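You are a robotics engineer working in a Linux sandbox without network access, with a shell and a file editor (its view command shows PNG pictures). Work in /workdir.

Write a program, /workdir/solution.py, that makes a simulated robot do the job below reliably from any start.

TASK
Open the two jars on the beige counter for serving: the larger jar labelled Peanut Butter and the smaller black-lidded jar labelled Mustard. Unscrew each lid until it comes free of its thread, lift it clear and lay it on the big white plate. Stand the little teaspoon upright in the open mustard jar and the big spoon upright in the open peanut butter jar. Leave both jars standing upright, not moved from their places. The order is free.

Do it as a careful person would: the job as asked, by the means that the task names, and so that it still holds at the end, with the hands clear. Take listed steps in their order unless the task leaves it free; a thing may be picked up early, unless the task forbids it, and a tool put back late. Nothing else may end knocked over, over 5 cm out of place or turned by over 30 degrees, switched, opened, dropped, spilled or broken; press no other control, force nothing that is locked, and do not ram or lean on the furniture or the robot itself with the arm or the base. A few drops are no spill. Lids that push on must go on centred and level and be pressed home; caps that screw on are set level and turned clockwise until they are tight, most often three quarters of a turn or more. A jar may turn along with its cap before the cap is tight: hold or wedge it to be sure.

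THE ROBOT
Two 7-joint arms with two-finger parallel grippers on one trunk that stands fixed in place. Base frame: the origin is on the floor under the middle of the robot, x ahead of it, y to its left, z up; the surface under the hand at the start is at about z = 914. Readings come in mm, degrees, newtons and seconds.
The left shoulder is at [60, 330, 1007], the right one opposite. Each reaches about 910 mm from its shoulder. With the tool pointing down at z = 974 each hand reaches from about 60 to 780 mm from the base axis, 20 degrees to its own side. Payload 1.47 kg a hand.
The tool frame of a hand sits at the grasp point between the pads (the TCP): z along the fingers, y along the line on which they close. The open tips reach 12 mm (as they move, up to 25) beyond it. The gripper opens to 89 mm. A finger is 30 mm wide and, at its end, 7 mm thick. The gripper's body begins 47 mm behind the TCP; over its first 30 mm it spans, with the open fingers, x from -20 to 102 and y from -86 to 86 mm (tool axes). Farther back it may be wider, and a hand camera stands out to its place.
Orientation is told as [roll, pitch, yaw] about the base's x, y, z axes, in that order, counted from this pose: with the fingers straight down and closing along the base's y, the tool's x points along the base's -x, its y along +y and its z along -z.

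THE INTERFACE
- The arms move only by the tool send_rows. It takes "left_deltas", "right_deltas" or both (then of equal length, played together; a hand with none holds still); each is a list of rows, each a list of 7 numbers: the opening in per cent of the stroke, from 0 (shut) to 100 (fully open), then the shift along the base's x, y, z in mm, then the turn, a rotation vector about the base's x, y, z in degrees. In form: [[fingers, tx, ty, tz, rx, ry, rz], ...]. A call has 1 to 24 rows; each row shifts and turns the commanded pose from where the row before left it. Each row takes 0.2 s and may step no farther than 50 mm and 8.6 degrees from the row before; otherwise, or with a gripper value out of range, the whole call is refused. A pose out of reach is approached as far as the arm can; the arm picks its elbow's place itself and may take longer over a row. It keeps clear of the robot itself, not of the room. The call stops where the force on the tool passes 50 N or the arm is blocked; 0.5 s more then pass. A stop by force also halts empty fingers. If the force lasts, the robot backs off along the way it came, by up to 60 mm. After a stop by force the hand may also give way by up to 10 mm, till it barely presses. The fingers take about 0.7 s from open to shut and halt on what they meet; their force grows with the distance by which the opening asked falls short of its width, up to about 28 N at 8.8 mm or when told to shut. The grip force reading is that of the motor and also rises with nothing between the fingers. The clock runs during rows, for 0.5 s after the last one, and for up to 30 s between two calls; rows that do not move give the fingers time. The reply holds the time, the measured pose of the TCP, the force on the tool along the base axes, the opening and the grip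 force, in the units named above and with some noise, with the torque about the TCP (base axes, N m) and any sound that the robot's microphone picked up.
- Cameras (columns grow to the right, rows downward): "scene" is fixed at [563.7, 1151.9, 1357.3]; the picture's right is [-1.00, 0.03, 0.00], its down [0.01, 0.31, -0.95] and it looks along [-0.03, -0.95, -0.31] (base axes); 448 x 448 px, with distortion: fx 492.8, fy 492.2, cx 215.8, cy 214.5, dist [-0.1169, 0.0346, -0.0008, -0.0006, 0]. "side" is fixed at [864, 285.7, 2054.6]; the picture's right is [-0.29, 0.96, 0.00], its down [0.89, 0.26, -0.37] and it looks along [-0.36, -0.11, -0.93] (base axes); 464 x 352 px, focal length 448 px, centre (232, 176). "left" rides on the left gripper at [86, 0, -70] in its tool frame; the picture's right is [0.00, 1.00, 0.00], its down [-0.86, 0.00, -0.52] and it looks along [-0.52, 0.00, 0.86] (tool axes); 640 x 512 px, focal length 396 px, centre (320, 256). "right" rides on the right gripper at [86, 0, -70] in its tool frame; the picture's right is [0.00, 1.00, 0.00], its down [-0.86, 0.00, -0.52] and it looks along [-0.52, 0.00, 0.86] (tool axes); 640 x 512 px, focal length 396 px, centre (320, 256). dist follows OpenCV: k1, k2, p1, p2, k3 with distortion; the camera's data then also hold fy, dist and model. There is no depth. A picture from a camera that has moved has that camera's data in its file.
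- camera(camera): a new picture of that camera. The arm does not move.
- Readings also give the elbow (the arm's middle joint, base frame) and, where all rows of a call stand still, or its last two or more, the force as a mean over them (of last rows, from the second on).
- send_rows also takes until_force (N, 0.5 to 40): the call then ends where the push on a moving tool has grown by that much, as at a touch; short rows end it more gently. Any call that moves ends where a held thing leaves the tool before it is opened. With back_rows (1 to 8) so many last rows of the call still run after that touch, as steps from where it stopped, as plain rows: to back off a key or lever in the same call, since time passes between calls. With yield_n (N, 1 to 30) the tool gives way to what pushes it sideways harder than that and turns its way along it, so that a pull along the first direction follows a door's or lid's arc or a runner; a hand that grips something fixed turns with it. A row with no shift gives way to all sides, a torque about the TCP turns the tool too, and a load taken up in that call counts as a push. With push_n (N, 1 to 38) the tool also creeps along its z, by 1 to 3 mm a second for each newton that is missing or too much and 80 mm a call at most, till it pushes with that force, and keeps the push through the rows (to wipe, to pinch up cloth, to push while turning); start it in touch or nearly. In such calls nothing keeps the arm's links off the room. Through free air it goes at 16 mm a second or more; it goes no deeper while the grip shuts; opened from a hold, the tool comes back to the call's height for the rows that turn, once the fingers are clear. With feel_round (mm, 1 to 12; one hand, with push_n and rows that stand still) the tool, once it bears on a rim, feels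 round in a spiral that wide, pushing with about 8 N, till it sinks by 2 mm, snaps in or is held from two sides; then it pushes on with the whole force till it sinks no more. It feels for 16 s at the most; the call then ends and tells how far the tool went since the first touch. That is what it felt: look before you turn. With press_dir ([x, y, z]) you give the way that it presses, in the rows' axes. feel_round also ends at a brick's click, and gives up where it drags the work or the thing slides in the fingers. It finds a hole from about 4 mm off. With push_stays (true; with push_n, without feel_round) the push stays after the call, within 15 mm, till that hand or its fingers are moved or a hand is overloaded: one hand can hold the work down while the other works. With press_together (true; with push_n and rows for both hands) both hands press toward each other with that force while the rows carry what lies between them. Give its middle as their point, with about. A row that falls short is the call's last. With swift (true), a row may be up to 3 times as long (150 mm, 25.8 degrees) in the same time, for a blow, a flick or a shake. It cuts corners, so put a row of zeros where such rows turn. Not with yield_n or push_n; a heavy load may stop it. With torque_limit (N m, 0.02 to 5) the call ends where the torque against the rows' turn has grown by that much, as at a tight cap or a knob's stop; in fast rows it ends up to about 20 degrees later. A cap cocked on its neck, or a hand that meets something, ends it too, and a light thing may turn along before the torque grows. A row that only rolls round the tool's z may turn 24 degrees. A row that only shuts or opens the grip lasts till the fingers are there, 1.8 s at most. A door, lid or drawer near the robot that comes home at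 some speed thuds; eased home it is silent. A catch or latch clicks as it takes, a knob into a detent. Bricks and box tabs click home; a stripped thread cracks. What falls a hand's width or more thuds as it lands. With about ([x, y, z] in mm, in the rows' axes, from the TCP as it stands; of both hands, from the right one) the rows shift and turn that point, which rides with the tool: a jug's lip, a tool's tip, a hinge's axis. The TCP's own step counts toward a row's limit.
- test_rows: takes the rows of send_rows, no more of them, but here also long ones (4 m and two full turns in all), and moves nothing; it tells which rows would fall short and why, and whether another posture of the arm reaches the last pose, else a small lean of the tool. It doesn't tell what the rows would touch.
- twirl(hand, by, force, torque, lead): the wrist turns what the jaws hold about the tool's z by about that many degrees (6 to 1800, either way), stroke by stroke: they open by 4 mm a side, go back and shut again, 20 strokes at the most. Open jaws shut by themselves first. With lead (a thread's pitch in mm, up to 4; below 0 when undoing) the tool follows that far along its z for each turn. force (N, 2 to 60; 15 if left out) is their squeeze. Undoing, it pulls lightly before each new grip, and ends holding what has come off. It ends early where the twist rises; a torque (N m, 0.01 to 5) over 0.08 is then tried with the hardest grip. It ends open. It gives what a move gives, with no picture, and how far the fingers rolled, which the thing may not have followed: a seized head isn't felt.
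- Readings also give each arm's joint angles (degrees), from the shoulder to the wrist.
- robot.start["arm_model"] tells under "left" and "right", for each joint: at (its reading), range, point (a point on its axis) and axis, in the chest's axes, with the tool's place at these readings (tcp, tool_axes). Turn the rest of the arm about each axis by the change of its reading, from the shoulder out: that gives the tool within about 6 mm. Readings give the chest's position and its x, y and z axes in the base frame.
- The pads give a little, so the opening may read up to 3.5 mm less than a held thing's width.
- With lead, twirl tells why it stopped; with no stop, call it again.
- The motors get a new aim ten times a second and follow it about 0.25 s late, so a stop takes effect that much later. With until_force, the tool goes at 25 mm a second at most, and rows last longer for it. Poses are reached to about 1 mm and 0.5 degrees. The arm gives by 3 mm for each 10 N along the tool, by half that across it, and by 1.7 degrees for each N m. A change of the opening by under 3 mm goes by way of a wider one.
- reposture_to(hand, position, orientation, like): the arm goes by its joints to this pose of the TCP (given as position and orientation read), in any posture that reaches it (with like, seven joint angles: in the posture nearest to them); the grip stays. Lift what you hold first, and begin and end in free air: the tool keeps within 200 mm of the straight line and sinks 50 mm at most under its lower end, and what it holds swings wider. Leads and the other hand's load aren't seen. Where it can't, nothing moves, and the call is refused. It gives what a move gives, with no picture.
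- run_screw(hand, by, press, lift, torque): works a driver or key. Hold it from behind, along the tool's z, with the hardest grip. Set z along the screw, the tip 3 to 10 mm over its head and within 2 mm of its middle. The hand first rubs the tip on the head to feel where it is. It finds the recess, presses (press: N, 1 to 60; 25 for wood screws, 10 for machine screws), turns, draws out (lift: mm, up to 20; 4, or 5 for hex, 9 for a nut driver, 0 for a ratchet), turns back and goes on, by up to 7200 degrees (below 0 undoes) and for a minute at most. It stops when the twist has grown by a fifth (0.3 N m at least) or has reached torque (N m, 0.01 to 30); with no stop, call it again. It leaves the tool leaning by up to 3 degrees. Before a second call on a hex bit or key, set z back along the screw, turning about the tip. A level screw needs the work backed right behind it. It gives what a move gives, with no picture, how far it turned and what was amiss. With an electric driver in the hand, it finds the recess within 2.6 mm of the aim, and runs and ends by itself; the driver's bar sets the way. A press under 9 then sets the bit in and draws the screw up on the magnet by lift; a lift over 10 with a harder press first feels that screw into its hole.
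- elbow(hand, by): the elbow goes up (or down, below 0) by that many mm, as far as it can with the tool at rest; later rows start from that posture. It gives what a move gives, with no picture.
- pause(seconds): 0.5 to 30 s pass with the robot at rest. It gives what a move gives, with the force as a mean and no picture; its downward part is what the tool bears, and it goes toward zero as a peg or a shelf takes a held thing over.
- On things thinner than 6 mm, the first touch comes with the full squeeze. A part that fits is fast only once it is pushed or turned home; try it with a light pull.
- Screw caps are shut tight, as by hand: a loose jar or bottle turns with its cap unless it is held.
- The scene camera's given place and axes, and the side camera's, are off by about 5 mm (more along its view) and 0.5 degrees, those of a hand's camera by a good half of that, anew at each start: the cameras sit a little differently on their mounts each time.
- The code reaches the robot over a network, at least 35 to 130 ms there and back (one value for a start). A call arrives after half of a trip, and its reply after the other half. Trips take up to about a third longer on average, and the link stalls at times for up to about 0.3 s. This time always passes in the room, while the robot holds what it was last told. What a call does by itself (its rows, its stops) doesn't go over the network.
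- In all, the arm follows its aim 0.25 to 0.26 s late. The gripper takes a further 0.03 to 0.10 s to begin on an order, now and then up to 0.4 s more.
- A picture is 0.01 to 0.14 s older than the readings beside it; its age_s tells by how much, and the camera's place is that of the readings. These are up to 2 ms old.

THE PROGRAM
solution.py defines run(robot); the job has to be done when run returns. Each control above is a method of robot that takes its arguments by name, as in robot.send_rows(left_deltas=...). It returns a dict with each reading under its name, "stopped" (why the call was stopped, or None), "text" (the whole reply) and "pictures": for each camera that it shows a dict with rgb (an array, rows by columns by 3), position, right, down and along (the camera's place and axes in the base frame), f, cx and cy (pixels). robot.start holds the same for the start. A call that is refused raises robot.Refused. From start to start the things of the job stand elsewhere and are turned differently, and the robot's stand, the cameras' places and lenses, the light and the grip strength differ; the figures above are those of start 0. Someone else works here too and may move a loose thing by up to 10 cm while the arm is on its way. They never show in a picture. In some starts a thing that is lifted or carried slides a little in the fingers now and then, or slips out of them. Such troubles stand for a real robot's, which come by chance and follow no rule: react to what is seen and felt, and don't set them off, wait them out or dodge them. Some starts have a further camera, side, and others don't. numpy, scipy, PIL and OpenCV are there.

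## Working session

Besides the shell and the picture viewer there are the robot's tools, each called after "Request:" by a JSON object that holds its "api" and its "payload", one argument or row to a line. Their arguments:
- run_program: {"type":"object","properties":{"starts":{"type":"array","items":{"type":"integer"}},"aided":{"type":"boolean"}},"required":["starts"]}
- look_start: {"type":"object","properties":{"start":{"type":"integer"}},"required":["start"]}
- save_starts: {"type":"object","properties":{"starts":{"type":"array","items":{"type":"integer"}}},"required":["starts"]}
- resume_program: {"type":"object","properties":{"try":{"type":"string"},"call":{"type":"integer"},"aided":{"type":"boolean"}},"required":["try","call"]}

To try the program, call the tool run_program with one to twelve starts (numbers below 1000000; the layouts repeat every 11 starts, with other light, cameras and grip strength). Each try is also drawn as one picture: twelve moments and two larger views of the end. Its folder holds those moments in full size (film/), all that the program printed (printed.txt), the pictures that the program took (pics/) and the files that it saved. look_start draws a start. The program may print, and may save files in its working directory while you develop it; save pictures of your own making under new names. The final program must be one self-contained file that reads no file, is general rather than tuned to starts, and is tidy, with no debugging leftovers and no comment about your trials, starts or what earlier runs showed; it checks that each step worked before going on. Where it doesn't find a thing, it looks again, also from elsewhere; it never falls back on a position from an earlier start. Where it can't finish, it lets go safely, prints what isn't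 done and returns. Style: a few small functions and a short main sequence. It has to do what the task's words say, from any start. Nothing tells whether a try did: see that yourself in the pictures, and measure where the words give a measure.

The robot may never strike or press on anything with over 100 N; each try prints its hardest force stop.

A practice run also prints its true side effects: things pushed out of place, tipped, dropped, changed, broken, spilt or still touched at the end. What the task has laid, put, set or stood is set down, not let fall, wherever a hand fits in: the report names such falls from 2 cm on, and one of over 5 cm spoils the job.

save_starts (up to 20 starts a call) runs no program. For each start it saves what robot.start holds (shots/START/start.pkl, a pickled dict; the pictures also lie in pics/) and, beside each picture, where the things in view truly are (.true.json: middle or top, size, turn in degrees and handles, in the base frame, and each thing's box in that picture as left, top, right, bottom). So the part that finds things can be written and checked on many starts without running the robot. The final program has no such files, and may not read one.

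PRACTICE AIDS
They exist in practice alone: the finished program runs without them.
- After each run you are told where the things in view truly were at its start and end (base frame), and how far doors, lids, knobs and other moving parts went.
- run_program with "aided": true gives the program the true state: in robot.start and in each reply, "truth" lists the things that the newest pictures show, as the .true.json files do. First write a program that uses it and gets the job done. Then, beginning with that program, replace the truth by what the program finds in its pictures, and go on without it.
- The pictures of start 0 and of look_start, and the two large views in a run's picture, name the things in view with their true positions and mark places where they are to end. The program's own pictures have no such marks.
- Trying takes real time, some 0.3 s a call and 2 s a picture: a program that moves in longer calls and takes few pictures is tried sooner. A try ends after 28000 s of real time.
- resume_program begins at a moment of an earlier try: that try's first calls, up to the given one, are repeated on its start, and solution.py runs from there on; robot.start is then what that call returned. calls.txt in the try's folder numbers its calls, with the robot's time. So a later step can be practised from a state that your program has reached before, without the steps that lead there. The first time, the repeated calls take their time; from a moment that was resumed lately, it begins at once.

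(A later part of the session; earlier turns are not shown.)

```bash
cd /workdir; cat src/a_head.py src/b_arm.py
```

```text
"""Open the two jars, lay their lids on the plate and stand a spoon in each jar.

One hand holds a jar from the side while the other unscrews its lid from above. Things are
found with the hand cameras, and every motion is planned on a ball model of the arms.
Lengths are in mm and angles in degrees; a pose is a 4 x 4 matrix in the base frame.
"""
import itertools
import math
import warnings
from collections import Counter
from contextlib import suppress
from copy import copy
from dataclasses import dataclass, replace
from functools import partial
from typing import NamedTuple

import cv2
import numpy as np
from scipy.sparse.csgraph import dijkstra
from scipy.spatial.distance import cdist
from scipy.spatial.transform import Rotation

COUNTER = 914.0
OPEN = 89.0
WELL_RADIUS, WELL_FLOOR, JAR_FLOOR = 79, 6, 4


@dataclass(frozen=True)
class Round:
    name: str
    radius: float
    height: float

    def balls(self):
        return np.array([(0, 0, self.height / 2, self.radius)])


@dataclass(frozen=True)
class Spoon:
    """A spoon with the width of its handle and the opening at which that is held."""
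    name: str
    length: float
    width: float
    opening: float

    def balls(self):
        return np.array([(-82, 0, 2, 12), (-50, 0, 4, 12), (-17, 0, 8, 12), (17, 0, 12, 12),
                         (52, 0, 8, 16), (78, 0, 8, 16)]) * self.length / 189


@dataclass(frozen=True)
class Jar(Round):
    lid: Round
    lid_seat: float
    spoon: Spoon


MUSTARD = Jar("mustard jar", 30, 86, Round("black lid", 25.5, 13), 76,
              Spoon("teaspoon", 140, 8.6, 6.4))
PEANUT = Jar("peanut butter jar", 39, 110, Round("orange lid", 36.8, 20), 93,
             Spoon("big spoon", 189, 11, 0))
JARS = (MUSTARD, PEANUT)
PLATE, SHAKER = Round("plate", 134, 25), Round("shaker", 24, 90)


class Place(NamedTuple):
    """Where the underside of a thing is, above the counter; a spoon heads toward its bowl."""
    x: float
    y: float
    height: float = 0.0
    heading: float = 0.0

    @property
    def frame(self):
        return shift(self.x, self.y, COUNTER + self.height) @ turn("z", self.heading)

    def distance(self, other):
        return math.dist(self[:2], other[:2])

    def moved(self, way, azimuth, spin=0):
        x, y, _ = way * direction(azimuth)
        return Place(self.x + x, self.y + y, self.height, self.heading + spin)


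class Trouble(Exception):
    """A step did not work out."""


# ---------------------------------------------------------------- geometry

def direction(azimuth):
    return np.array([math.cos(math.radians(azimuth)), math.sin(math.radians(azimuth)), 0.0])


def shift(x=0.0, y=0.0, z=0.0):
    pose = np.eye(4)
    pose[:3, 3] = x, y, z
    return pose


def turn(axis, angle):
    pose = np.eye(4)
    pose[:3, :3] = Rotation.from_euler(axis, angle, degrees=True).as_matrix()
    return pose


def aim(azimuth, pitch):
    """Tool turned so that the fingers point to azimuth, pitch below level, camera on top."""
    return turn("zyz", (180, pitch + 90, azimuth))


def apply(pose, points):
    return points @ np.swapaxes(pose[..., :3, :3], -1, -2) + pose[..., None, :3, 3]


def move_balls(pose, balls):
    return np.column_stack([apply(pose, balls[:, :3]), balls[:, 3]])


def step_between(start, end):
    """Shift and rotation vector, in base axes, that lead from one pose to another."""
    spin = end[..., :3, :3] @ np.swapaxes(start[..., :3, :3], -1, -2)
    return np.concatenate([end[..., :3, 3] - start[..., :3, 3],
                           Rotation.from_matrix(spin).as_rotvec(degrees=True)], -1)


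def tip_reach(gap):
    """How far the finger tips stand beyond the TCP at an opening."""
    return math.sqrt(55 ** 2 - (gap / 2 - 9) ** 2) - 30


# ---------------------------------------------------------------- the arms

# Capsules (link, end, end, radius) of the right arm stretched upward, from its shoulder.
CAPSULES = [
    (0, (0, 0, -120), (0, 0, 0), 56), (0, (0, 0, 0), (0, 80, 0), 52),
    (1, (0, 85, 0), (0, 75, 90), 46), (1, (0, 75, 90), (0, 0, 160), 48),
    (2, (0, 0, 190), (0, 0, 250), 48), (2, (52, 10, 293), (52, -65, 293), 48),
    (3, (52, -70, 293), (-25, -60, 360), 44), (3, (-25, -40, 365), (-25, 0, 400), 46),
    (4, (-25, 0, 420), (-25, 0, 495), 44), (4, (-25, -20, 500), (-25, -65, 570), 32),
    (4, (-25, -65, 600), (-25, -65, 640), 34), (5, (-25, -50, 635), (-25, 20, 635), 42),
    (5, (-50, 0, 645), (-101, 0, 630), 42), (5, (-101, 0, 660), (-101, 0, 690), 42)]
# Balls (x, y, z, radius) of the hand in the tool frame: body, box at its back, camera.
HAND = [(4, y, -68, 24) for y in (-28, 0, 28)] + [
    (2, -22, -95, 33), (2, 22, -95, 33), (0, -12, -128, 39), (0, 12, -128, 39),
    (0, -10, -162, 42), (0, 10, -162, 42), (92, 0, -78, 22), (60, 0, -104, 14)] + [
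    (-42, y, z, 17) for y in (-9, 9) for z in (-85, -104)]
FINGER_BALLS = 8
FOLDED = 130
TOOL_DOWN = np.diag([-1.0, 1.0, -1.0])


def hand_balls(gap):
    """The hand's balls at an opening; those of the fingers come last."""
    tip, half = tip_reach(gap), gap / 2
    links = [(0, side * (half + y), tip - z, 13)
             for side in (-1, 1) for y, z in ((13, 42), (24, 58), (31, 74))]
    fingers = [(x, side * (half + 6), tip - z, 9)
               for side in (-1, 1) for x in (-7, 7) for z in (8, 25)]
    return np.array(HAND + links + fingers, float)


class Kinematics:
    """Joint model of one arm, for many postures at a time."""

    def __init__(self, start, side):
        model, chest = start["arm_model"][side], np.array(start["chest position"])
        self.zero, self.limits = np.array(model["at"]), np.array(model["range"])
        self.points, self.axes = np.array(model["point"]) + chest, np.array(model["axis"])
        self.axes /= np.linalg.norm(self.axes, axis=1, keepdims=True)
        self.tool = shift(*(chest + model["tcp"]))
        self.tool[:3, :3] = Rotation.from_matrix(np.transpose(model["tool_axes"])).as_matrix()
        self.shoulder = self.points[0]
        self.mirror = 1 if side == "right" else -1
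        balls = [(link, *point, radius) for link, a, b, radius in CAPSULES
                 for point in np.linspace(a, b, 2 + int(math.dist(a, b) / 45))]
        balls = np.array(balls)
        self.ball_links, self.ball_radii = balls[:, 0].astype(int), balls[:, 4]
        upright = balls[:, None, 1:4] * (1, self.mirror, 1) + self.shoulder
        self.ball_centres = apply(np.linalg.inv(self.links(np.zeros((1, 7)))[0, self.ball_links]),
                                  upright)

    def links(self, joints):
        """Displacement of each link, (N, 7, 4, 4), for postures (N, 7)."""
        cross = np.cross(np.eye(3), self.axes[:, None])
        angle = np.radians(joints - self.zero)[..., None, None]
        frames = np.tile(np.eye(4), (len(joints), 7, 1, 1))
        frames[..., :3, :3] += np.sin(angle) * cross + (1 - np.cos(angle)) * (cross @ cross)
        frames[..., :3, 3] = self.points - (frames[..., :3, :3] @ self.points[..., None])[..., 0]
        for link in range(1, 7):
            frames[:, link] = frames[:, link - 1] @ frames[:, link]
        return frames

    def poses(self, joints):
        return self.links(joints)[:, 6] @ self.tool

    def solve(self, joints, targets, rounds):
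        """Go from these postures to the target poses by least joint motion, as the arm does."""
        weights = np.repeat([1 / 1000, math.pi / 180], 3)
        for _ in range(rounds):
            frames = self.links(joints)
            tool = frames[:, 6] @ self.tool
            axes = (frames[..., :3, :3] @ self.axes[..., None])[..., 0]
            levers = tool[:, None, :3, 3] - apply(frames, self.points[:, None])[:, :, 0]
            jacobian = np.concatenate([np.cross(axes, levers) / 1000, axes], 2)
            normal = np.swapaxes(jacobian, 1, 2) @ jacobian + 1e-4 * np.eye(6)
            miss = step_between(tool, targets) * weights
            change = np.degrees(jacobian @ np.linalg.solve(normal, miss[..., None]))[..., 0]
            change /= np.maximum(1, np.abs(change).max(1, keepdims=True) / 25)
            joints = np.clip(joints + change, *self.limits.T)
        miss = np.abs(step_between(self.poses(joints), targets)).max(1)
        return joints, miss < 0.5

    def seeds(self, targets, rng):
        """Random elbow-up postures that face the targets."""
        joints = rng.uniform((-25, 0, -45, 50, -150, -30, -150), (25, 55, 45, 130, 150, 150, 150),
                             (len(targets), 7))
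        way = targets[:, :2, 3] - self.shoulder[:2]
        joints[:, 0] += self.mirror * np.degrees(np.arctan2(way[:, 1], way[:, 0]))
        return joints

    def balls(self, joints, gap, load=()):
        """Centres (N, M, 3) and radii (M) of the balls of the links, a load and the hand."""
        frames = self.links(joints)
        riding = np.vstack([np.reshape(load, (-1, 4)), hand_balls(gap)])
        centres = np.concatenate([apply(frames[:, self.ball_links], self.ball_centres)[:, :, 0],
                                  apply(frames[:, 6] @ self.tool, riding[:, :3])], 1)
        return centres, np.concatenate([self.ball_radii, riding[:, 3]])

    def strain(self, joints):
        """Cost of postures that lie near a joint limit, at full stretch, folded or twisted."""
        spare = np.minimum(joints - self.limits[:, 0], self.limits[:, 1] - joints).min(-1)
        return (np.maximum(0, 14 - spare) ** 2 / 3 + np.maximum(0, 48 - joints[..., 3]) ** 2 / 14
                + np.maximum(0, joints[..., 3] - FOLDED + 5) / 2
                + np.maximum(0, 25 - np.abs(joints[..., 5])) / 2
                + np.maximum(0, np.abs(joints[..., 2]) - 25) / 8
                + np.maximum(0, np.abs(joints[..., 4]) - 110) / 12)


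class Hold(NamedTuple):
    """A thing in a hand: the tool's pose in its frame, its width there and the opening to ask."""
    thing: object
    grip: np.ndarray
    width: float
    opening: float = 0.0


class Arm:
    """One arm of the robot: its readings, its commanded pose and its simple motions."""

    def __init__(self, robot, side, readings):
        self.robot, self.side, self.readings = robot, side, readings
        self.model = Kinematics(robot.start, side)
        self.commanded, self.opening = self.pose, min(self.gap, OPEN)
        self.hold = self.other = None
        self.camera_fit = np.zeros(3), 0.0

    def reading(self, name):
        return np.array(self.readings[f"{self.side}_{name}"], float)

    @property
    def pose(self):
        pose = shift(*self.reading("position"))
        pose[:3, :3] = turn("xyz", self.reading("orientation"))[:3, :3] @ TOOL_DOWN
        return pose

    @property
    def joints(self):
        return self.reading("joint angles")

    @property
    def gap(self):
        return float(self.reading("finger_gap"))

    @property
    def load(self):
        """Balls around the held thing, in the tool frame."""
        if self.hold is None:
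            return ()
        return move_balls(np.linalg.inv(self.hold.grip), self.hold.thing.balls())

    def feels(self, hold):
        """Whether the fingers press on something as wide as the thing of a hold."""
        return abs(self.gap - hold.width) < 4 and self.reading("finger_force") > 2.5

    def send(self, rows, **options):
        """Play rows; return why they were stopped, or None."""
        self.readings.update(self.robot.send_rows(**{f"{self.side}_deltas": rows}, **options))
        if self.readings["stopped"]:
            self.commanded = self.pose
        return self.readings["stopped"]

    def follow(self, poses, speed=100, spin=35, **options):
        """Pass through the poses on straight lines, at speed mm and spin degrees a second."""
        rows = []
        for pose in poses:
            step = step_between(self.commanded, pose)
            seconds = max(np.linalg.norm(step[:3]) / speed, np.linalg.norm(step[3:]) / spin)
            count = max(1, math.ceil(seconds / 0.2))
            rows += [[100 * self.opening / OPEN, *(step / count).tolist()]] * count
            self.commanded = pose
        for first in range(0, len(rows), 24):
            stopped = self.send(rows[first:first + 24], **options)
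            if stopped:
                return stopped
        return None

    def glide(self, *poses, **options):
        """Like follow, where nothing ought to be in the way."""
        stopped = self.follow(poses, **options)
        if stopped or np.linalg.norm(self.pose[:3, 3] - poses[-1][:3, 3]) > 8:
            raise Trouble(f"the {self.side} hand did not get through: {stopped}")

    def settle(self, pose):
        """Take out what the tool is still off a pose that it was sent to."""
        self.rest()
        miss = pose[:3, 3] - self.pose[:3, 3]
        if np.linalg.norm(miss) > 0.8:
            self.follow([shift(*miss) @ self.commanded])

    def rest(self):
        """Stand still for a moment; return the mean force on the tool."""
        self.readings.update(self.robot.pause(seconds=0.5))
        return self.reading("mean force")

    def grip(self, opening):
        self.opening = min(opening, OPEN)
        self.send([[100 * self.opening / OPEN, 0, 0, 0, 0, 0, 0]])

    def swing(self, joints):
        """Go by the joints to a posture."""
        pose = self.model.poses(joints[None])[0]
        with warnings.catch_warnings(action="ignore"):
            angles = Rotation.from_matrix(pose[:3, :3] @ TOOL_DOWN).as_euler("xyz", degrees=True)
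        self.readings.update(self.robot.reposture_to(
            hand=self.side, position=pose[:3, 3].tolist(), orientation=angles.tolist(),
            like=joints.tolist()))
        self.commanded = self.pose if self.readings["stopped"] else pose
        if self.readings["stopped"]:
            raise Trouble(f"the {self.side} arm was stopped: {self.readings['stopped']}")
```

```bash
cd /workdir; cat src/c_plan.py
```

```text
# ---------------------------------------------------------------- planning

TRUNK = (-100.0, 0.0, 45.0, 2000.0)
PARKED = np.array([-35.0, -25.0, 0.0, 75.0, 0.0, 100.0, -40.0])
ENOUGH_ROOM = 25.0
WRIST, WRIST_REACH = 247, 715
JOINT_WEIGHTS = (4, 4, 3, 3, 1, 1, 0.3)
CARRY_HEIGHT = 152
LOW_SPACE = ((480, -520, COUNTER), (900, 520, COUNTER + CARRY_HEIGHT))
HIGH_SPACE = ((420, -600, COUNTER), (900, 600, COUNTER + 260))
ALL_SPACE = ((-2000, -2000, 0), (2000, 2000, 2000))
RNG = np.random.default_rng(0)


@dataclass
class Plan:
    """A series of tool poses with the postures in which an arm goes through them."""
    arm: Arm
    choice: object
    poses: np.ndarray
    joints: np.ndarray
    merit: float
    partner: "Plan" = None


def merit(room, enough=ENOUGH_ROOM):
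    return np.minimum(room - enough, 0) - 3 * np.maximum(0, 10 - room)


def distance_between(first, second):
    """Least distance of each of N ball sets from each of K others; fingers may near fingers."""
    (centres, radii), (others, other_radii) = first, second
    result = np.empty((len(centres), len(others)))
    for index, other in enumerate(others):
        gaps = cdist(centres.reshape(-1, 3), other).reshape(len(centres), len(radii), -1)
        gaps -= radii[:, None] + other_radii
        gaps[:, -FINGER_BALLS:, -FINGER_BALLS:] = np.inf
        result[:, index] = gaps.min((1, 2))
    return result


def room_around(arm, joints, posts, gap, travelling=False):
    """Clearance of postures from the counter, the arm itself and posts (x, y, radius, top)."""
    centres, radii = arm.model.balls(joints, gap, arm.load if travelling else ())
    links = np.pad(arm.model.ball_links, (0, len(radii) - len(arm.model.ball_links)),
                   constant_values=6)
    posts = np.vstack([posts, TRUNK])
    moving, sizes = centres[:, links > 0], radii[links > 0]
    aside = cdist(moving[..., :2].reshape(-1, 2), posts[:, :2]).reshape(len(joints), -1, len(posts))
    aside, above = aside - posts[:, 2], moving[..., 2:] - COUNTER - posts[:, 3]
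    outside = np.hypot(np.maximum(aside, 0), np.maximum(above, 0))
    room = (outside.min(2) - sizes).min(1)
    floor = moving[..., 2] - COUNTER - sizes
    room = np.minimum(room, floor[:, :None if travelling else -FINGER_BALLS].min(1) + 4)
    far, near = links >= 5, links <= 1
    own = np.linalg.norm(centres[:, far, None] - centres[:, None, near], axis=3)
    return np.minimum(room, (own - radii[far, None] - radii[near]).min((1, 2)) - 15)


def room_to_other(arm, joints, gap, parked=False):
    """Clearance of postures from the other arm as it stands, or as it would if parked."""
    posture = PARKED if parked else arm.other.joints
    other = arm.other.model.balls(posture[None], arm.other.gap, arm.other.load)
    return distance_between(arm.model.balls(joints, gap, arm.load), other)[:, 0]


def plans_for(arm, scripts, posts, gap, tries=6):
    """All ways, best first, in which an arm can go through one of the scripts.

    A script is (choice, cost, poses); the arm travels to the first of its poses.
    """
    if not scripts:
        return []
    choices, costs, poses = zip(*scripts)
    poses = np.array(poses)
    wrists = (poses @ (0, 0, -WRIST, 1))[..., :3] - arm.model.shoulder
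    which = np.repeat(np.flatnonzero(np.linalg.norm(wrists, axis=2).max(1) < WRIST_REACH), tries)
    joints = arm.model.seeds(poses[which, -1], RNG)[:, None]
    room = np.full(len(which), np.inf)
    for index in reversed(range(poses.shape[1])):
        if not len(which):
            return []
        last = index == poses.shape[1] - 1
        found, good = arm.model.solve(joints[:, 0], poses[which, index], 22 if last else 6)
        good &= arm.model.strain(found) < 30
        if good.any():
            room[good] = np.min([room[good], room_around(arm, found[good], posts, gap),
                                 room_to_other(arm, found[good], gap, parked=True) - 12], 0)
        good &= room > 3
        joints = found[:, None] if last else np.concatenate([found[:, None], joints], 1)
        which, joints, room = which[good], joints[good], room[good]
    cost = arm.model.strain(joints).max(1) + np.abs(joints[:, 0] - arm.joints).max(1) / 80
    cost += np.abs(np.diff(joints[..., :5], axis=1)).max((1, 2), initial=0) / 15
    merits = merit(room) - cost - np.array(costs)[which]
    return [Plan(arm, choices[which[k]], poses[which[k]], joints[k], merits[k])
            for k in np.argsort(-merits)]


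def best_of(plans, count, each=1):
    """The best few plans, with only so many for each choice."""
    kept, seen = [], Counter()
    for plan in sorted(plans, key=lambda plan: -plan.merit):
        seen[plan.choice] += 1
        if seen[plan.choice] <= each:
            kept.append(plan)
    return kept[:count]


def best(plans, purpose):
    if not plans:
        raise Trouble(f"there is no way to {purpose}")
    return max(plans, key=lambda plan: plan.merit)


def paired(plans, partners, enough, cost=lambda plan, partner: 0):
    """Good plans, each with a partner's plan at whose end the other arm stays meanwhile."""
    def balls(plan):
        return plan.arm.model.balls(plan.joints, OPEN, plan.arm.load)

    pairs, top = [], -np.inf
    theirs = [balls(partner) for partner in partners]
    for plan in plans:
        own = balls(plan)
        for partner, (centres, radii) in zip(partners, theirs):
            hope = plan.merit + partner.merit - cost(plan, partner)
            if hope <= top or (room := distance_between(own, (centres[-1:], radii)).min()) < 5:
                continue
            room = min(room, distance_between((own[0][[0, -1]], own[1]), (centres, radii)).min())
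            if room > enough / 3:
                pairs.append(replace(plan, partner=partner, merit=hope + merit(room, enough)))
                top = max(top, pairs[-1].merit)
    return pairs


def carried(arm, poses):
    """Where the middle of the arm's load, or else its TCP, is at these tool poses."""
    middle = arm.load[:, :3].mean(0, keepdims=True) if arm.hold else np.zeros((1, 3))
    return apply(poses, middle)[:, 0]


def way_points(arm, ends, box):
    """Postures to choose a path from: some near its ends, and some in between."""
    near = np.repeat(ends, 40, axis=0)
    poses = arm.model.poses(near)
    poses[:, :3, 3] += (RNG.normal((0, 0, 70), 55, (len(near), 3))
                        - RNG.uniform(0, 120, (len(near), 1)) * poses[:, :3, 2])
    near = arm.model.solve(near, poses, 5)[0]
    lifted = arm.model.solve(ends, shift(z=70) @ arm.model.poses(ends), 5)[0]
    between = RNG.dirichlet((1, 1, 0.2 if arm.hold else 0.7), 200) @ np.vstack([lifted, PARKED])
    between += RNG.normal(0, (20, 15, 15, 15, 25, 25, 25), between.shape)
    joints = np.vstack([lifted, near, between, PARKED])
    poses = arm.model.poses(joints)
    poses[:, :3, 3] += np.clip(carried(arm, poses), box[0] + 15, box[1] - 15) - carried(arm, poses)
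    joints = np.clip(arm.model.solve(joints, poses, 5)[0], *(arm.model.limits + (6, -6)).T)
    return joints[joints[:, 3] < FOLDED]


def find_path(arm, goal, posts, space):
    """Postures that lead clear of everything to the goal, by a lazily checked road map.

    The load stays in the box that is spanned by the corners of space and the ends of the path.
    """
    def room(joints):
        return np.minimum(room_around(arm, joints, posts, arm.gap, travelling=True),
                          room_to_other(arm, joints, arm.gap) - 5)

    def is_clear(joints):
        needed = (spare + cdist(joints, ends, w=JOINT_WEIGHTS) / 10).min(1)
        places = carried(arm, arm.model.poses(joints))
        inside = ((places > box[0]) & (places < box[1])).all(1)
        return inside & (room(joints) >= np.minimum(needed, ENOUGH_ROOM))

    ends = np.array([arm.joints, goal])
    corners = np.vstack([space, carried(arm, arm.model.poses(ends))])
    box = corners.min(0) - 8, corners.max(0) + 8
    spare = room(ends) - 3
    nodes = way_points(arm, ends, box)
    nodes = np.vstack([ends, nodes[is_clear(nodes)]])
    lengths = cdist(nodes, nodes, w=JOINT_WEIGHTS)
    lengths += 15 + lengths ** 2 / 2000
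    checked = set()
    for _ in range(500):
        distance, before = dijkstra(lengths, indices=0, return_predecessors=True)
        if not np.isfinite(distance[1]):
            break
        route = [1]
        while route[0] != 0:
            route.insert(0, before[route[0]])
        for a, b in set(itertools.pairwise(route)) - checked:
            if not is_clear(np.linspace(nodes[a], nodes[b], int(lengths[a, b] / 4))).all():
                lengths[a, b] = lengths[b, a] = 0
                break
            checked.add((a, b))
        else:
            return nodes[route]
    return None


def swing_through(arm, start, end):
    """Go along a straight line of the joints, in pieces that the robot takes as they are."""
    way = np.linspace(start, end, 9)
    poses = arm.model.poses(way)
    places = poses[:, :3, 3]
    strays = np.linalg.norm(places - np.linspace(places[0], places[-1], 9), axis=1).max()
    if strays < 120 and places[:, 2].min() > places[[0, -1], 2].min() - 25 and end[3] < FOLDED:
        with suppress(arm.robot.Refused):
            arm.swing(end)
            return
    if np.abs(end - start).max() > 20:
        swing_through(arm, start, way[4])
        swing_through(arm, way[4], end)
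    else:
        arm.glide(*poses[4::4], speed=150)


def travel(arm, goal, posts):
    """Bring an arm to a posture, a load low over the counter; return whether there was a way."""
    if np.abs(goal - arm.joints).max() < 1:
        return True
    for space in (LOW_SPACE, LOW_SPACE, HIGH_SPACE) if arm.hold else (ALL_SPACE, ALL_SPACE):
        path = find_path(arm, goal, posts, space)
        if path is not None:
            for start, end in itertools.pairwise(path):
                swing_through(arm, start, end)
            return True
    return False
```

```bash
cd /workdir; cat src/e_scene.py src/g_main.py
```

```text
# ---------------------------------------------------------------- the scene

FROM_CAMERA = np.linalg.inv(shift(86, 0, -70) @ turn("y", -31.2))
FIRST_LOOK = ((730, 420), (730, -420), (450, 420), (450, -420), (450, 0), (730, 0))
SECOND_LOOK = ((800, 210), (800, -210), (760, 620), (760, -620),
               (520, 620), (520, -620), (520, 210), (520, -210))


class Scene:
    """The arms and what is known of the things on the counter."""

    def __init__(self, robot):
        readings = dict(robot.start)
        self.arms = left, right = Arm(robot, "left", readings), Arm(robot, "right", readings)
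        left.other, right.other = right, left
        self.places = {}
        self.laid, self.standing = set(), set()
        self.in_doubt = True

    def place(self, thing):
        if thing not in self.places:
            raise Trouble(f"the {thing.name} is not to be seen")
        return self.places[thing]

    def hand_with(self, thing):
        return next((arm for arm in self.arms if arm.hold and arm.hold.thing == thing), None)

    def is_shut(self, jar):
        return jar.lid in self.places and self.places[jar.lid].height == jar.lid_seat

    def on_plate(self, lid):
        return (lid in self.laid and lid in self.places and PLATE in self.places
                and self.places[lid].distance(self.places[PLATE]) + lid.radius < WELL_RADIUS + 15)

    def posts(self, *but):
        """Upright cylinders (x, y, radius, top) around all things but the named ones."""
        posts = []
        for thing, place in self.places.items():
            if thing in but:
                continue
            if isinstance(thing, Spoon):
                posts += [(x, y, radius, place.height + 16)
                          for x, y, _, radius in move_balls(place.frame, thing.balls())]
            elif thing in JARS and not (thing.spoon in self.places or self.hand_with(thing.spoon)):
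                posts.append((*place[:2], thing.spoon.length / 3, thing.spoon.length + 8))
            else:
                posts.append((*place[:2], thing.radius, place.height + thing.height))
        return np.reshape(posts, (-1, 4))

    def posts_around(self, thing):
        """The posts that matter when a thing is taken: all but its own and what it lies on."""
        return self.posts(thing, PLATE) if self.place(thing).height else self.posts(thing)

    def room_for(self, thing, place, *but):
        """How far a thing would be from its nearest neighbour if it were put at a place."""
        balls, posts = move_balls(place.frame, thing.balls()), self.posts(thing, *but)
        return (cdist(balls[:, :2], posts[:, :2]) - posts[:, 2] - balls[:, 3:]).min(initial=np.inf)

    def park(self, arm):
        if not travel(arm, PARKED, self.posts()):
            travel(arm.other, PARKED, self.posts())
            if not travel(arm, PARKED, self.posts()):
                raise Trouble(f"the {arm.side} arm cannot get out of the way")

    def go_to(self, plan, make_room=True):
        """Get the other arm out of the way, go to the start of a plan and open an empty hand."""
        arm = plan.arm
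        in_the_way = make_room and room_to_other(arm, plan.joints, OPEN).min() < 60
        if in_the_way or not travel(arm, plan.joints[0], self.posts()):
            if make_room:
                self.park(arm.other)
            if not travel(arm, plan.joints[0], self.posts()):
                raise Trouble(f"there is no free way for the {arm.side} arm")
        if not arm.hold and arm.opening < OPEN:
            arm.grip(OPEN)

    def look_at(self, spot, distance, azimuths=range(-60, 61, 20), slants=(0, 12, 24, 36)):
        """Take a picture of a spot, with the near hand unless that one is full."""
        views = {(azimuth, slant): spot.frame @ aim(azimuth, 90 - slant) @ shift(z=-distance)
                 for azimuth in azimuths for slant in slants}
        plans = []
        for arm in self.arms:
            cost = abs(spot.y - arm.model.shoulder[1]) / 100 + 15 * bool(arm.hold)
            scripts = [(view, cost + abs(view[0]) / 10 + view[1] / 3, [pose @ FROM_CAMERA])
                       for view, pose in views.items()]
            plans += plans_for(arm, scripts, self.posts(), OPEN)
        plan = best(plans, "look at the counter")
        self.go_to(plan)
        return Picture(plan.arm)

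    def survey(self):
        """Look over the counter and find everything anew; for what is missing, look again."""
        loose = {thing for jar in JARS for thing in (jar.lid, jar.spoon)
                 if thing not in self.standing and not self.hand_with(thing)}
        wanted, pictures = {*loose, *JARS, PLATE, SHAKER}, []
        for spots in (FIRST_LOOK, SECOND_LOOK):
            pictures += [self.look_at(Place(*spot), 480) for spot in spots]
            kept = {thing: place for thing, place in self.places.items() if thing not in loose}
            self.places = kept | find_all(pictures, wanted)
            if wanted <= self.places.keys():
                return

    def confirm(self, picture, thing):
        """Measure a thing's place once more; it has to be about where it was taken to be."""
        place = find_near(picture, thing, self.place(thing))
        if place is None:
            raise Trouble(f"the {thing.name} is not where it was taken to be")
        self.places[thing] = place
        return place


# ---------------------------------------------------------------- the job

def take_stock(scene):
    """Find out what the hands still hold and look everything over."""
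    for arm in scene.arms:
        arm.rest()
        if arm.hold and not arm.feels(arm.hold):
            arm.grip(arm.gap + 14)
            arm.hold = None
    scene.survey()
    scene.in_doubt = False


def attempt(scene, step, *arguments):
    """Do a step; return what went wrong, if anything."""
    try:
        step(scene, *arguments)
    except (Trouble, scene.arms[0].robot.Refused) as trouble:
        print(f"Trouble: {trouble}")
        scene.in_doubt = True
        return str(trouble)
    return None


def pursue(scene, work, is_done, jar):
    """Work on a part of the job till it is done or the same trouble has come too often."""
    troubles = Counter()
    for _ in range(50):
        if not scene.in_doubt and is_done(scene, jar):
            return
        trouble = attempt(scene, take_stock) if scene.in_doubt else attempt(scene, work, jar)
        troubles[trouble] += 1
        if trouble and troubles[trouble] > 5:
            break
    for arm in scene.arms:
        if arm.hold:
            attempt(scene, set_aside, arm)


def lid_is_done(scene, jar):
    return scene.on_plate(jar.lid)


def spoon_is_done(scene, jar):
    return jar.spoon in scene.standing


def not_done(scene):
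    return ([f"the {jar.lid.name} does not lie on the plate"
             for jar in JARS if not lid_is_done(scene, jar)]
            + [f"the {jar.spoon.name} does not stand in the {jar.name}"
               for jar in JARS if not spoon_is_done(scene, jar)])


def run(robot):
    scene = Scene(robot)
    for _ in range(2):
        for jar in JARS:
            pursue(scene, work_on_lid, lid_is_done, jar)
        for jar in JARS:
            if not scene.is_shut(jar):
                pursue(scene, work_on_spoon, spoon_is_done, jar)
        attempt(scene, take_stock)
        if not not_done(scene):
            break
    for arm in scene.arms:
        attempt(scene, Scene.park, arm)
    print("Not done: " + "; ".join(not_done(scene)) if not_done(scene) else "The job is done.")
```

```bash
cd /workdir; cat src/f_skills.py
```

```text
# ---------------------------------------------------------------- picking and placing

HOVER = 90
AZIMUTHS = range(0, 360, 15)


def from_above(pose):
    return [shift(z=HOVER) @ pose, shift(z=HOVER / 3) @ pose, pose]


def plans_at(arm, hold, places, posts):
    """Plans that take or put a thing from above; places maps each place to its cost."""
    scripts = [(place, cost, from_above(place.frame @ hold.grip)) for place, cost in places.items()]
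    return plans_for(arm, scripts, posts, hold.width + 15)


def free_places(scene, thing, headings):
    """Places on the middle of the counter with room for a thing; the cost grows outward."""
    spots = [Place(x, y) for x in range(450, 701, 60) for y in range(-480, 481, 60)]
    places = [spot._replace(heading=heading) for spot in spots for heading in headings]
    return {place: place.distance((570, 0)) / 40
            for place in places if scene.room_for(thing, place) > 30}


def feel_to(arm, *poses, beyond=0, slack=4):
    """Go gently through poses, and down beyond the last till the tool touches near it."""
    arm.follow([*poses[:-1], shift(z=-beyond) @ poses[-1]], speed=20, until_force=3)
    if np.linalg.norm(arm.pose[:3, 3] - poses[-1][:3, 3]) > slack:
        raise Trouble(f"the {arm.side} hand met something on its way")


def close_on(arm, hold):
    if hold.opening:
        arm.grip(hold.width + 4)
    arm.grip(hold.opening)
    if not arm.feels(hold):
        raise Trouble(f"the {arm.side} hand has no proper hold of the {hold.thing.name}")


def let_go(arm, *away):
    """Open the fingers a little, draw the hand back and open them fully."""
    arm.grip(arm.gap + 14)
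    arm.hold = None
    arm.follow(away, speed=80)
    arm.grip(OPEN)


def pick_up(scene, plan, hold):
    """Take a thing that lies on the counter or the plate."""
    arm, thing = plan.arm, hold.thing
    scene.go_to(plan)
    scene.places[thing] = plan.choice
    above, near, grip = from_above(scene.confirm(Picture(arm), thing).frame @ hold.grip)
    try:
        arm.grip(hold.width + 18)
        arm.glide(above, near)
        arm.settle(near)
        if isinstance(thing, Spoon):
            feel_to(arm, grip, beyond=4 + plan.choice.height, slack=20 if plan.choice.height else 9)
        else:
            feel_to(arm, grip)
        close_on(arm, hold)
    except Trouble:
        let_go(arm, above)
        raise
    arm.hold = hold
    del scene.places[thing]
    scene.laid.discard(thing)
    arm.glide(above, speed=70)


def put_down(scene, arm, place):
    """Lower what the hand holds till it rests, let go of it and see that it lies there."""
    thing = arm.hold.thing
    above, near, grip = from_above(place.frame @ arm.hold.grip)
    try:
        arm.glide(near)
        feel_to(arm, grip, beyond=15, slack=25)
        if arm.pose[2, 3] > grip[2, 3] + 4:
            arm.follow([grip], speed=15, until_force=7)
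    except Trouble:
        arm.follow([above])
        raise
    let_go(arm, above)
    scene.places[thing] = place
    scene.laid.add(thing)
    scene.confirm(Picture(arm), thing)


def set_aside(scene, arm):
    """Put what a hand holds down on a free part of the counter."""
    thing = arm.hold.thing
    places = free_places(scene, thing, AZIMUTHS[::3])
    plan = best(plans_at(arm, arm.hold, places, scene.posts()), f"put the {thing.name} down")
    scene.go_to(plan)
    put_down(scene, arm, plan.choice)


# ---------------------------------------------------------------- the lids

STROKE = 60
RISE_PER_STROKE = 0.7
LID_PITCHES = (90, 75, 105, 60, 120, 45, 35)


def lid_hold(lid, pitch):
    """Pinch of a lid's rim with the lowest corner of the fingers just above its underside."""
    slope = math.cos(math.radians(pitch))
    inward = min(15, 3 / max(abs(slope), 0.01))
    tips = shift(math.copysign(15 - inward, slope), 0, -tip_reach(2 * lid.radius))
    return Hold(lid, shift(z=1.5 + inward * abs(slope)) @ aim(0, pitch) @ tips, 2 * lid.radius)


def plans_to_plate(scene, arm, hold):
    """Plans that lay a lid in the plate's well; the first goes far, to leave the other room."""
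    plate, lid = scene.place(PLATE), hold.thing
    inward = math.degrees(math.atan2(arm.model.shoulder[1] - plate.y, -plate.x))
    first = not any(scene.on_plate(jar.lid) for jar in JARS if jar.lid != lid)
    angles = (-110, 110, -145, 145) if first else range(-180, 180, 30)
    spots = [plate.moved(WELL_RADIUS - lid.radius - 9, inward + angle) for angle in angles]
    places = {spot._replace(height=WELL_FLOOR, heading=heading): 0
              for spot in spots if scene.room_for(lid, spot, PLATE) > 8 for heading in AZIMUTHS}
    return plans_at(arm, hold, places, scene.posts(PLATE, lid))


def laying_costs(scene, arm, lid):
    """For each pitch of the hand on a lid, how awkward it then is to get it on the plate."""
    return {pitch: abs(pitch - 90) / 4 - max(
        (plan.merit for plan in plans_to_plate(scene, arm, lid_hold(lid, pitch))), default=-70)
        for pitch in LID_PITCHES}


def holding(jar, place, azimuth, pitch):
    """Poses that bring the open hand round a jar from the side."""
    grip = shift(place.x, place.y, COUNTER + 0.55 * jar.height) @ aim(azimuth, pitch) @ shift(z=-5)
    return [shift(z=50) @ grip @ shift(z=-75), grip @ shift(z=-75), grip @ shift(z=-38), grip]


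def turning(jar, place, azimuth, pitch):
    """Poses that lead down to a lid, through one stroke and up again."""
    grip = lid_hold(jar.lid, pitch).grip
    stroke = [place._replace(heading=azimuth + angle).frame @ grip
              for angle in np.linspace(-STROKE / 2, STROKE / 2, 5)]
    return [shift(z=HOVER) @ stroke[2], shift(z=30) @ stroke[0], *stroke,
            shift(z=30) @ stroke[-1], shift(z=48) @ stroke[-1]]


def plan_unscrewing(scene, jar):
    """The best plan for turning a lid; its partner is the other arm's for holding the jar."""
    place, posts = scene.place(jar.lid), scene.posts(jar, jar.lid)
    holds = [((azimuth, pitch), pitch / 2, holding(jar, place, azimuth, pitch))
             for azimuth in range(0, 360, 10) for pitch in (10, 16, 24)]
    plans = []
    for arm in scene.arms:
        turns = [((azimuth, pitch), cost, turning(jar, place, azimuth, pitch))
                 for pitch, cost in laying_costs(scene, arm, jar.lid).items()
                 for azimuth in AZIMUTHS]
        plans += paired(best_of(plans_for(arm, turns, posts, OPEN), 120),
                        best_of(plans_for(arm.other, holds, posts, OPEN, 12), 70, each=2), 16)
    return best(plans, f"unscrew the {jar.lid.name}")


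def turn_till_free(arm, hold, stroke):
    """Turn a lid anticlockwise, stroke by stroke, till it follows a light pull."""
    for count in range(15):
        rises = RISE_PER_STROKE * np.minimum(np.linspace(count, count + 1, len(stroke)), 6)
        poses = [shift(z=rise) @ pose for rise, pose in zip(rises, stroke)]
        if count:
            arm.grip(arm.gap + 14)
            arm.glide(*poses[::-1], spin=40)
        close_on(arm, hold)
        arm.glide(*poses[1:], spin=30 if count else 15)
        if not arm.follow([shift(z=7) @ poses[-1]], speed=8, until_force=3.5):
            return
        arm.follow([poses[-1]])
    raise Trouble(f"the {hold.thing.name} does not come free")


def unscrew(scene, jar):
    """Hold a jar with one hand while the other unscrews its lid and lifts it clear."""
    plan = plan_unscrewing(scene, jar)
    turner, holder, hold = plan.arm, plan.partner.arm, lid_hold(jar.lid, plan.choice[1])
    scene.go_to(plan.partner)
    scene.go_to(plan, make_room=False)
    place = scene.confirm(Picture(turner), jar.lid)
    raised, before, _, around = holding(jar, place, *plan.partner.choice)
    holder.glide(before)
    try:
        feel_to(holder, around)
        close_on(holder, Hold(jar, None, 2 * jar.radius))
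        place = scene.confirm(Picture(turner), jar.lid)
        above, near, *stroke, clear, lifted = turning(jar, place, *plan.choice)
        try:
            turner.glide(above, near)
            feel_to(turner, stroke[0])
            turn_till_free(turner, hold, stroke)
            feel_to(turner, clear)
        except Trouble:
            let_go(turner, shift(z=30) @ turner.commanded, above)
            raise
        turner.hold = hold
        scene.places[jar] = Place(*scene.places.pop(jar.lid)[:2])
        holder.follow([shift(z=-5) @ around], speed=20, until_force=3)
    finally:
        holder.grip(OPEN)
        holder.follow([before, raised])
    turner.glide(lifted)


def take_lid(scene, lid):
    """Pick up a lid that lies on the counter, in a way that suits laying it on the plate."""
    place, posts = scene.place(lid), scene.posts_around(lid)
    options = [(plan, lid_hold(lid, pitch)) for arm in scene.arms
               for pitch, cost in laying_costs(scene, arm, lid).items()
               for plan in plans_at(arm, lid_hold(lid, pitch), {
                   place._replace(heading=heading): cost for heading in AZIMUTHS}, posts)[:1]]
    plan = best([plan for plan, _ in options], f"take the {lid.name}")
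    pick_up(scene, plan, next(hold for option, hold in options if option is plan))


def lay_lid(scene, arm):
    """Lay the held lid on the plate, or aside where this grip does not reach that far."""
    plans = plans_to_plate(scene, arm, arm.hold)
    if not plans:
        set_aside(scene, arm)
        return
    scene.go_to(plans[0])
    before = scene.place(PLATE)
    now, spot = scene.confirm(Picture(arm), PLATE), plans[0].choice
    put_down(scene, arm, spot._replace(x=spot.x + now.x - before.x, y=spot.y + now.y - before.y))


def work_on_lid(scene, jar):
    """Take the next step toward the lid lying on the plate."""
    if arm := scene.hand_with(jar.lid):
        lay_lid(scene, arm)
    elif scene.is_shut(jar):
        unscrew(scene, jar)
    else:
        take_lid(scene, jar.lid)


# ---------------------------------------------------------------- the spoons

LEAN = 8


def handle_hold(jar):
    """Light pinch of a spoon's handle that leaves enough of it free to reach the jar's floor."""
    middle = jar.spoon.length / 2 - (jar.height - JAR_FLOOR) - 8 - 15
    grip = shift(middle, 0, tip_reach(18)) @ aim(180, 90)
    return Hold(jar.spoon, grip, jar.spoon.width, jar.spoon.opening)


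def neck_hold(spoon, side, pitch, roll):
    """Pinch of a spoon's neck, which stands high enough for a leaning hand."""
    grip = turn("x", roll) @ aim(side, pitch) @ shift(z=-tip_reach(18))
    corners = np.array([(x, y, tip_reach(18)) for x in (-15, 15) for y in (-10, 10)])
    return Hold(spoon, shift(z=-apply(grip, corners)[:, 2].min()) @ grip, 0.66 * spoon.width)


def standing(jar, place, azimuth, steepness):
    """Poses that tip a spoon into a jar, lean it on the far side of the rim and leave it.

    Steepness is the cosine of the spoon's first lean; its middle keeps its height as it turns.
    """
    length, stages = jar.spoon.length, []
    for lean in np.linspace(math.acos(steepness), 0, 7):
        height = jar.height + 28 + length / 2 * (steepness - math.cos(lean))
        aside = -0.7 * max(0, jar.height + 4 - height) * math.tan(lean)
        stages.append((aside, height, math.degrees(lean)))
    foot = jar.lid.radius - 7.5 - (jar.height - JAR_FLOOR) * math.tan(math.radians(LEAN))
    stages += [(0, jar.height - length / 3, 0), (foot, JAR_FLOOR + 20, LEAN),
               (foot, JAR_FLOOR, LEAN)]
    from_tip = aim(180, 90).T @ shift(-length / 2, 0, -0.045 * length) @ handle_hold(jar).grip
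    poses = [shift(z=height) @ place.moved(aside, azimuth).frame @ aim(azimuth, lean) @ from_tip
             for aside, height, lean in stages]
    return [*poses, shift(z=20) @ poses[-1] @ shift(z=-80)]


def plans_to_jar(scene, jar, arm):
    """Plans to stand the spoon; it comes in low and flat where the arm reaches that far."""
    flat = (CARRY_HEIGHT - jar.height - 28) / (jar.spoon.length / 2)
    costs = {flat: 0, flat + 0.3: 20, 1: 30}
    scripts = [((azimuth, steepness), cost, standing(jar, scene.place(jar), azimuth, steepness))
               for azimuth in AZIMUTHS for steepness, cost in costs.items()]
    return plans_for(arm, scripts, scene.posts(jar, jar.spoon), 25, 12)


def shift_spoon(scene, jar, arms):
    """Move a spoon to a free place where one of the arms can take it by its handle."""
    spoon, place, posts = jar.spoon, scene.place(jar.spoon), scene.posts_around(jar.spoon)
    places = free_places(scene, spoon, place.heading + np.array([0, -45, 45, -90, 90]))
    places = {new: (new.distance(place) + abs(new.heading - place.heading)) / 30 for new in places}
    goals = [plan for arm in arms for plan in plans_at(arm, handle_hold(jar), places, posts)]
    goals = {goal.choice: -goal.merit for goal in best_of(goals, 150) if goal.merit > -30}
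    leans = list(itertools.product((0, 180), range(45, 136, 15), range(-30, 31, 10)))
    scripts = [(lean, abs(lean[1] - 90) / 8 + abs(lean[2]) / 4,
                from_above(place.frame @ neck_hold(spoon, *lean).grip)) for lean in leans]
    plans = [replace(take, partner=put, merit=take.merit + put.merit)
             for arm in scene.arms for take in best_of(plans_for(arm, scripts, posts, 20), 5)
             for put in plans_at(arm, neck_hold(spoon, *take.choice), goals, posts)[:1]]
    plan = best(plans, f"reach the {spoon.name}")
    pick_up(scene, replace(plan, choice=place), neck_hold(spoon, *plan.choice))
    scene.go_to(plan.partner)
    put_down(scene, plan.arm, plan.partner.choice)


def take_spoon(scene, jar):
    """See that a jar stands ready, and take its spoon with an arm that reaches both."""
    scene.confirm(scene.look_at(scene.place(jar), 320), jar)
    merits = {arm: plan.merit for arm in scene.arms for plan in plans_to_jar(scene, jar, arm)[:1]}
    arms = [arm for arm in merits if merits[arm] > max(merits.values()) - 15]
    hold, here, posts = handle_hold(jar), scene.place(jar.spoon), scene.posts_around(jar.spoon)
    plans = [plan for arm in arms for _ in range(3)
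             for plan in plans_at(arm, hold, {here: 0}, posts) if plan.merit > -35]
    if plans:
        pick_up(scene, best(plans, "take it"), hold)
    else:
        shift_spoon(scene, jar, arms)


def stand_spoon(scene, jar, arm):
    """Stand the held spoon, bowl down, on the floor of its jar."""
    plan = best(plans_to_jar(scene, jar, arm), f"reach the {jar.name}")
    scene.go_to(plan)
    *way_in, floor, away = plan.poses
    try:
        arm.glide(way_in[0])
        arm.settle(way_in[0])
        feel_to(arm, *way_in[1:])
        feel_to(arm, floor, beyond=10, slack=20)
    except Trouble:
        nearest = np.argmin([math.dist(pose[:3, 3], arm.pose[:3, 3]) for pose in way_in])
        arm.follow(way_in[max(nearest - 1, 0)::-1], speed=40)
        if arm.feels(arm.hold):
            set_aside(scene, arm)
        raise
    arm.grip(arm.gap + 6)
    let_go(arm, away)
    if not is_standing(Picture(arm), jar, scene.place(jar)):
        raise Trouble(f"the {jar.spoon.name} does not stand in the {jar.name}")
    scene.standing.add(jar.spoon)


def look_into(scene, jar):
    """See from several sides whether a spoon that lies nowhere already stands in its jar."""
    place = scene.place(jar)
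    for side in (0, -60, 60):
        with suppress(Trouble):
            picture = scene.look_at(place._replace(height=jar.height), 200,
                                    range(side - 30, side + 31, 10), (50, 60))
            if is_standing(picture, jar, place):
                scene.standing.add(jar.spoon)
                return
    raise Trouble(f"the {jar.spoon.name} is not to be seen")


def work_on_spoon(scene, jar):
    """Take the next step toward the spoon standing in its jar."""
    arm = scene.hand_with(jar.spoon)
    if jar.spoon in scene.places:
        take_spoon(scene, jar)
    elif not arm:
        look_into(scene, jar)
    elif np.allclose(arm.hold.grip, handle_hold(jar).grip):
        stand_spoon(scene, jar, arm)
    else:
        set_aside(scene, arm)
```

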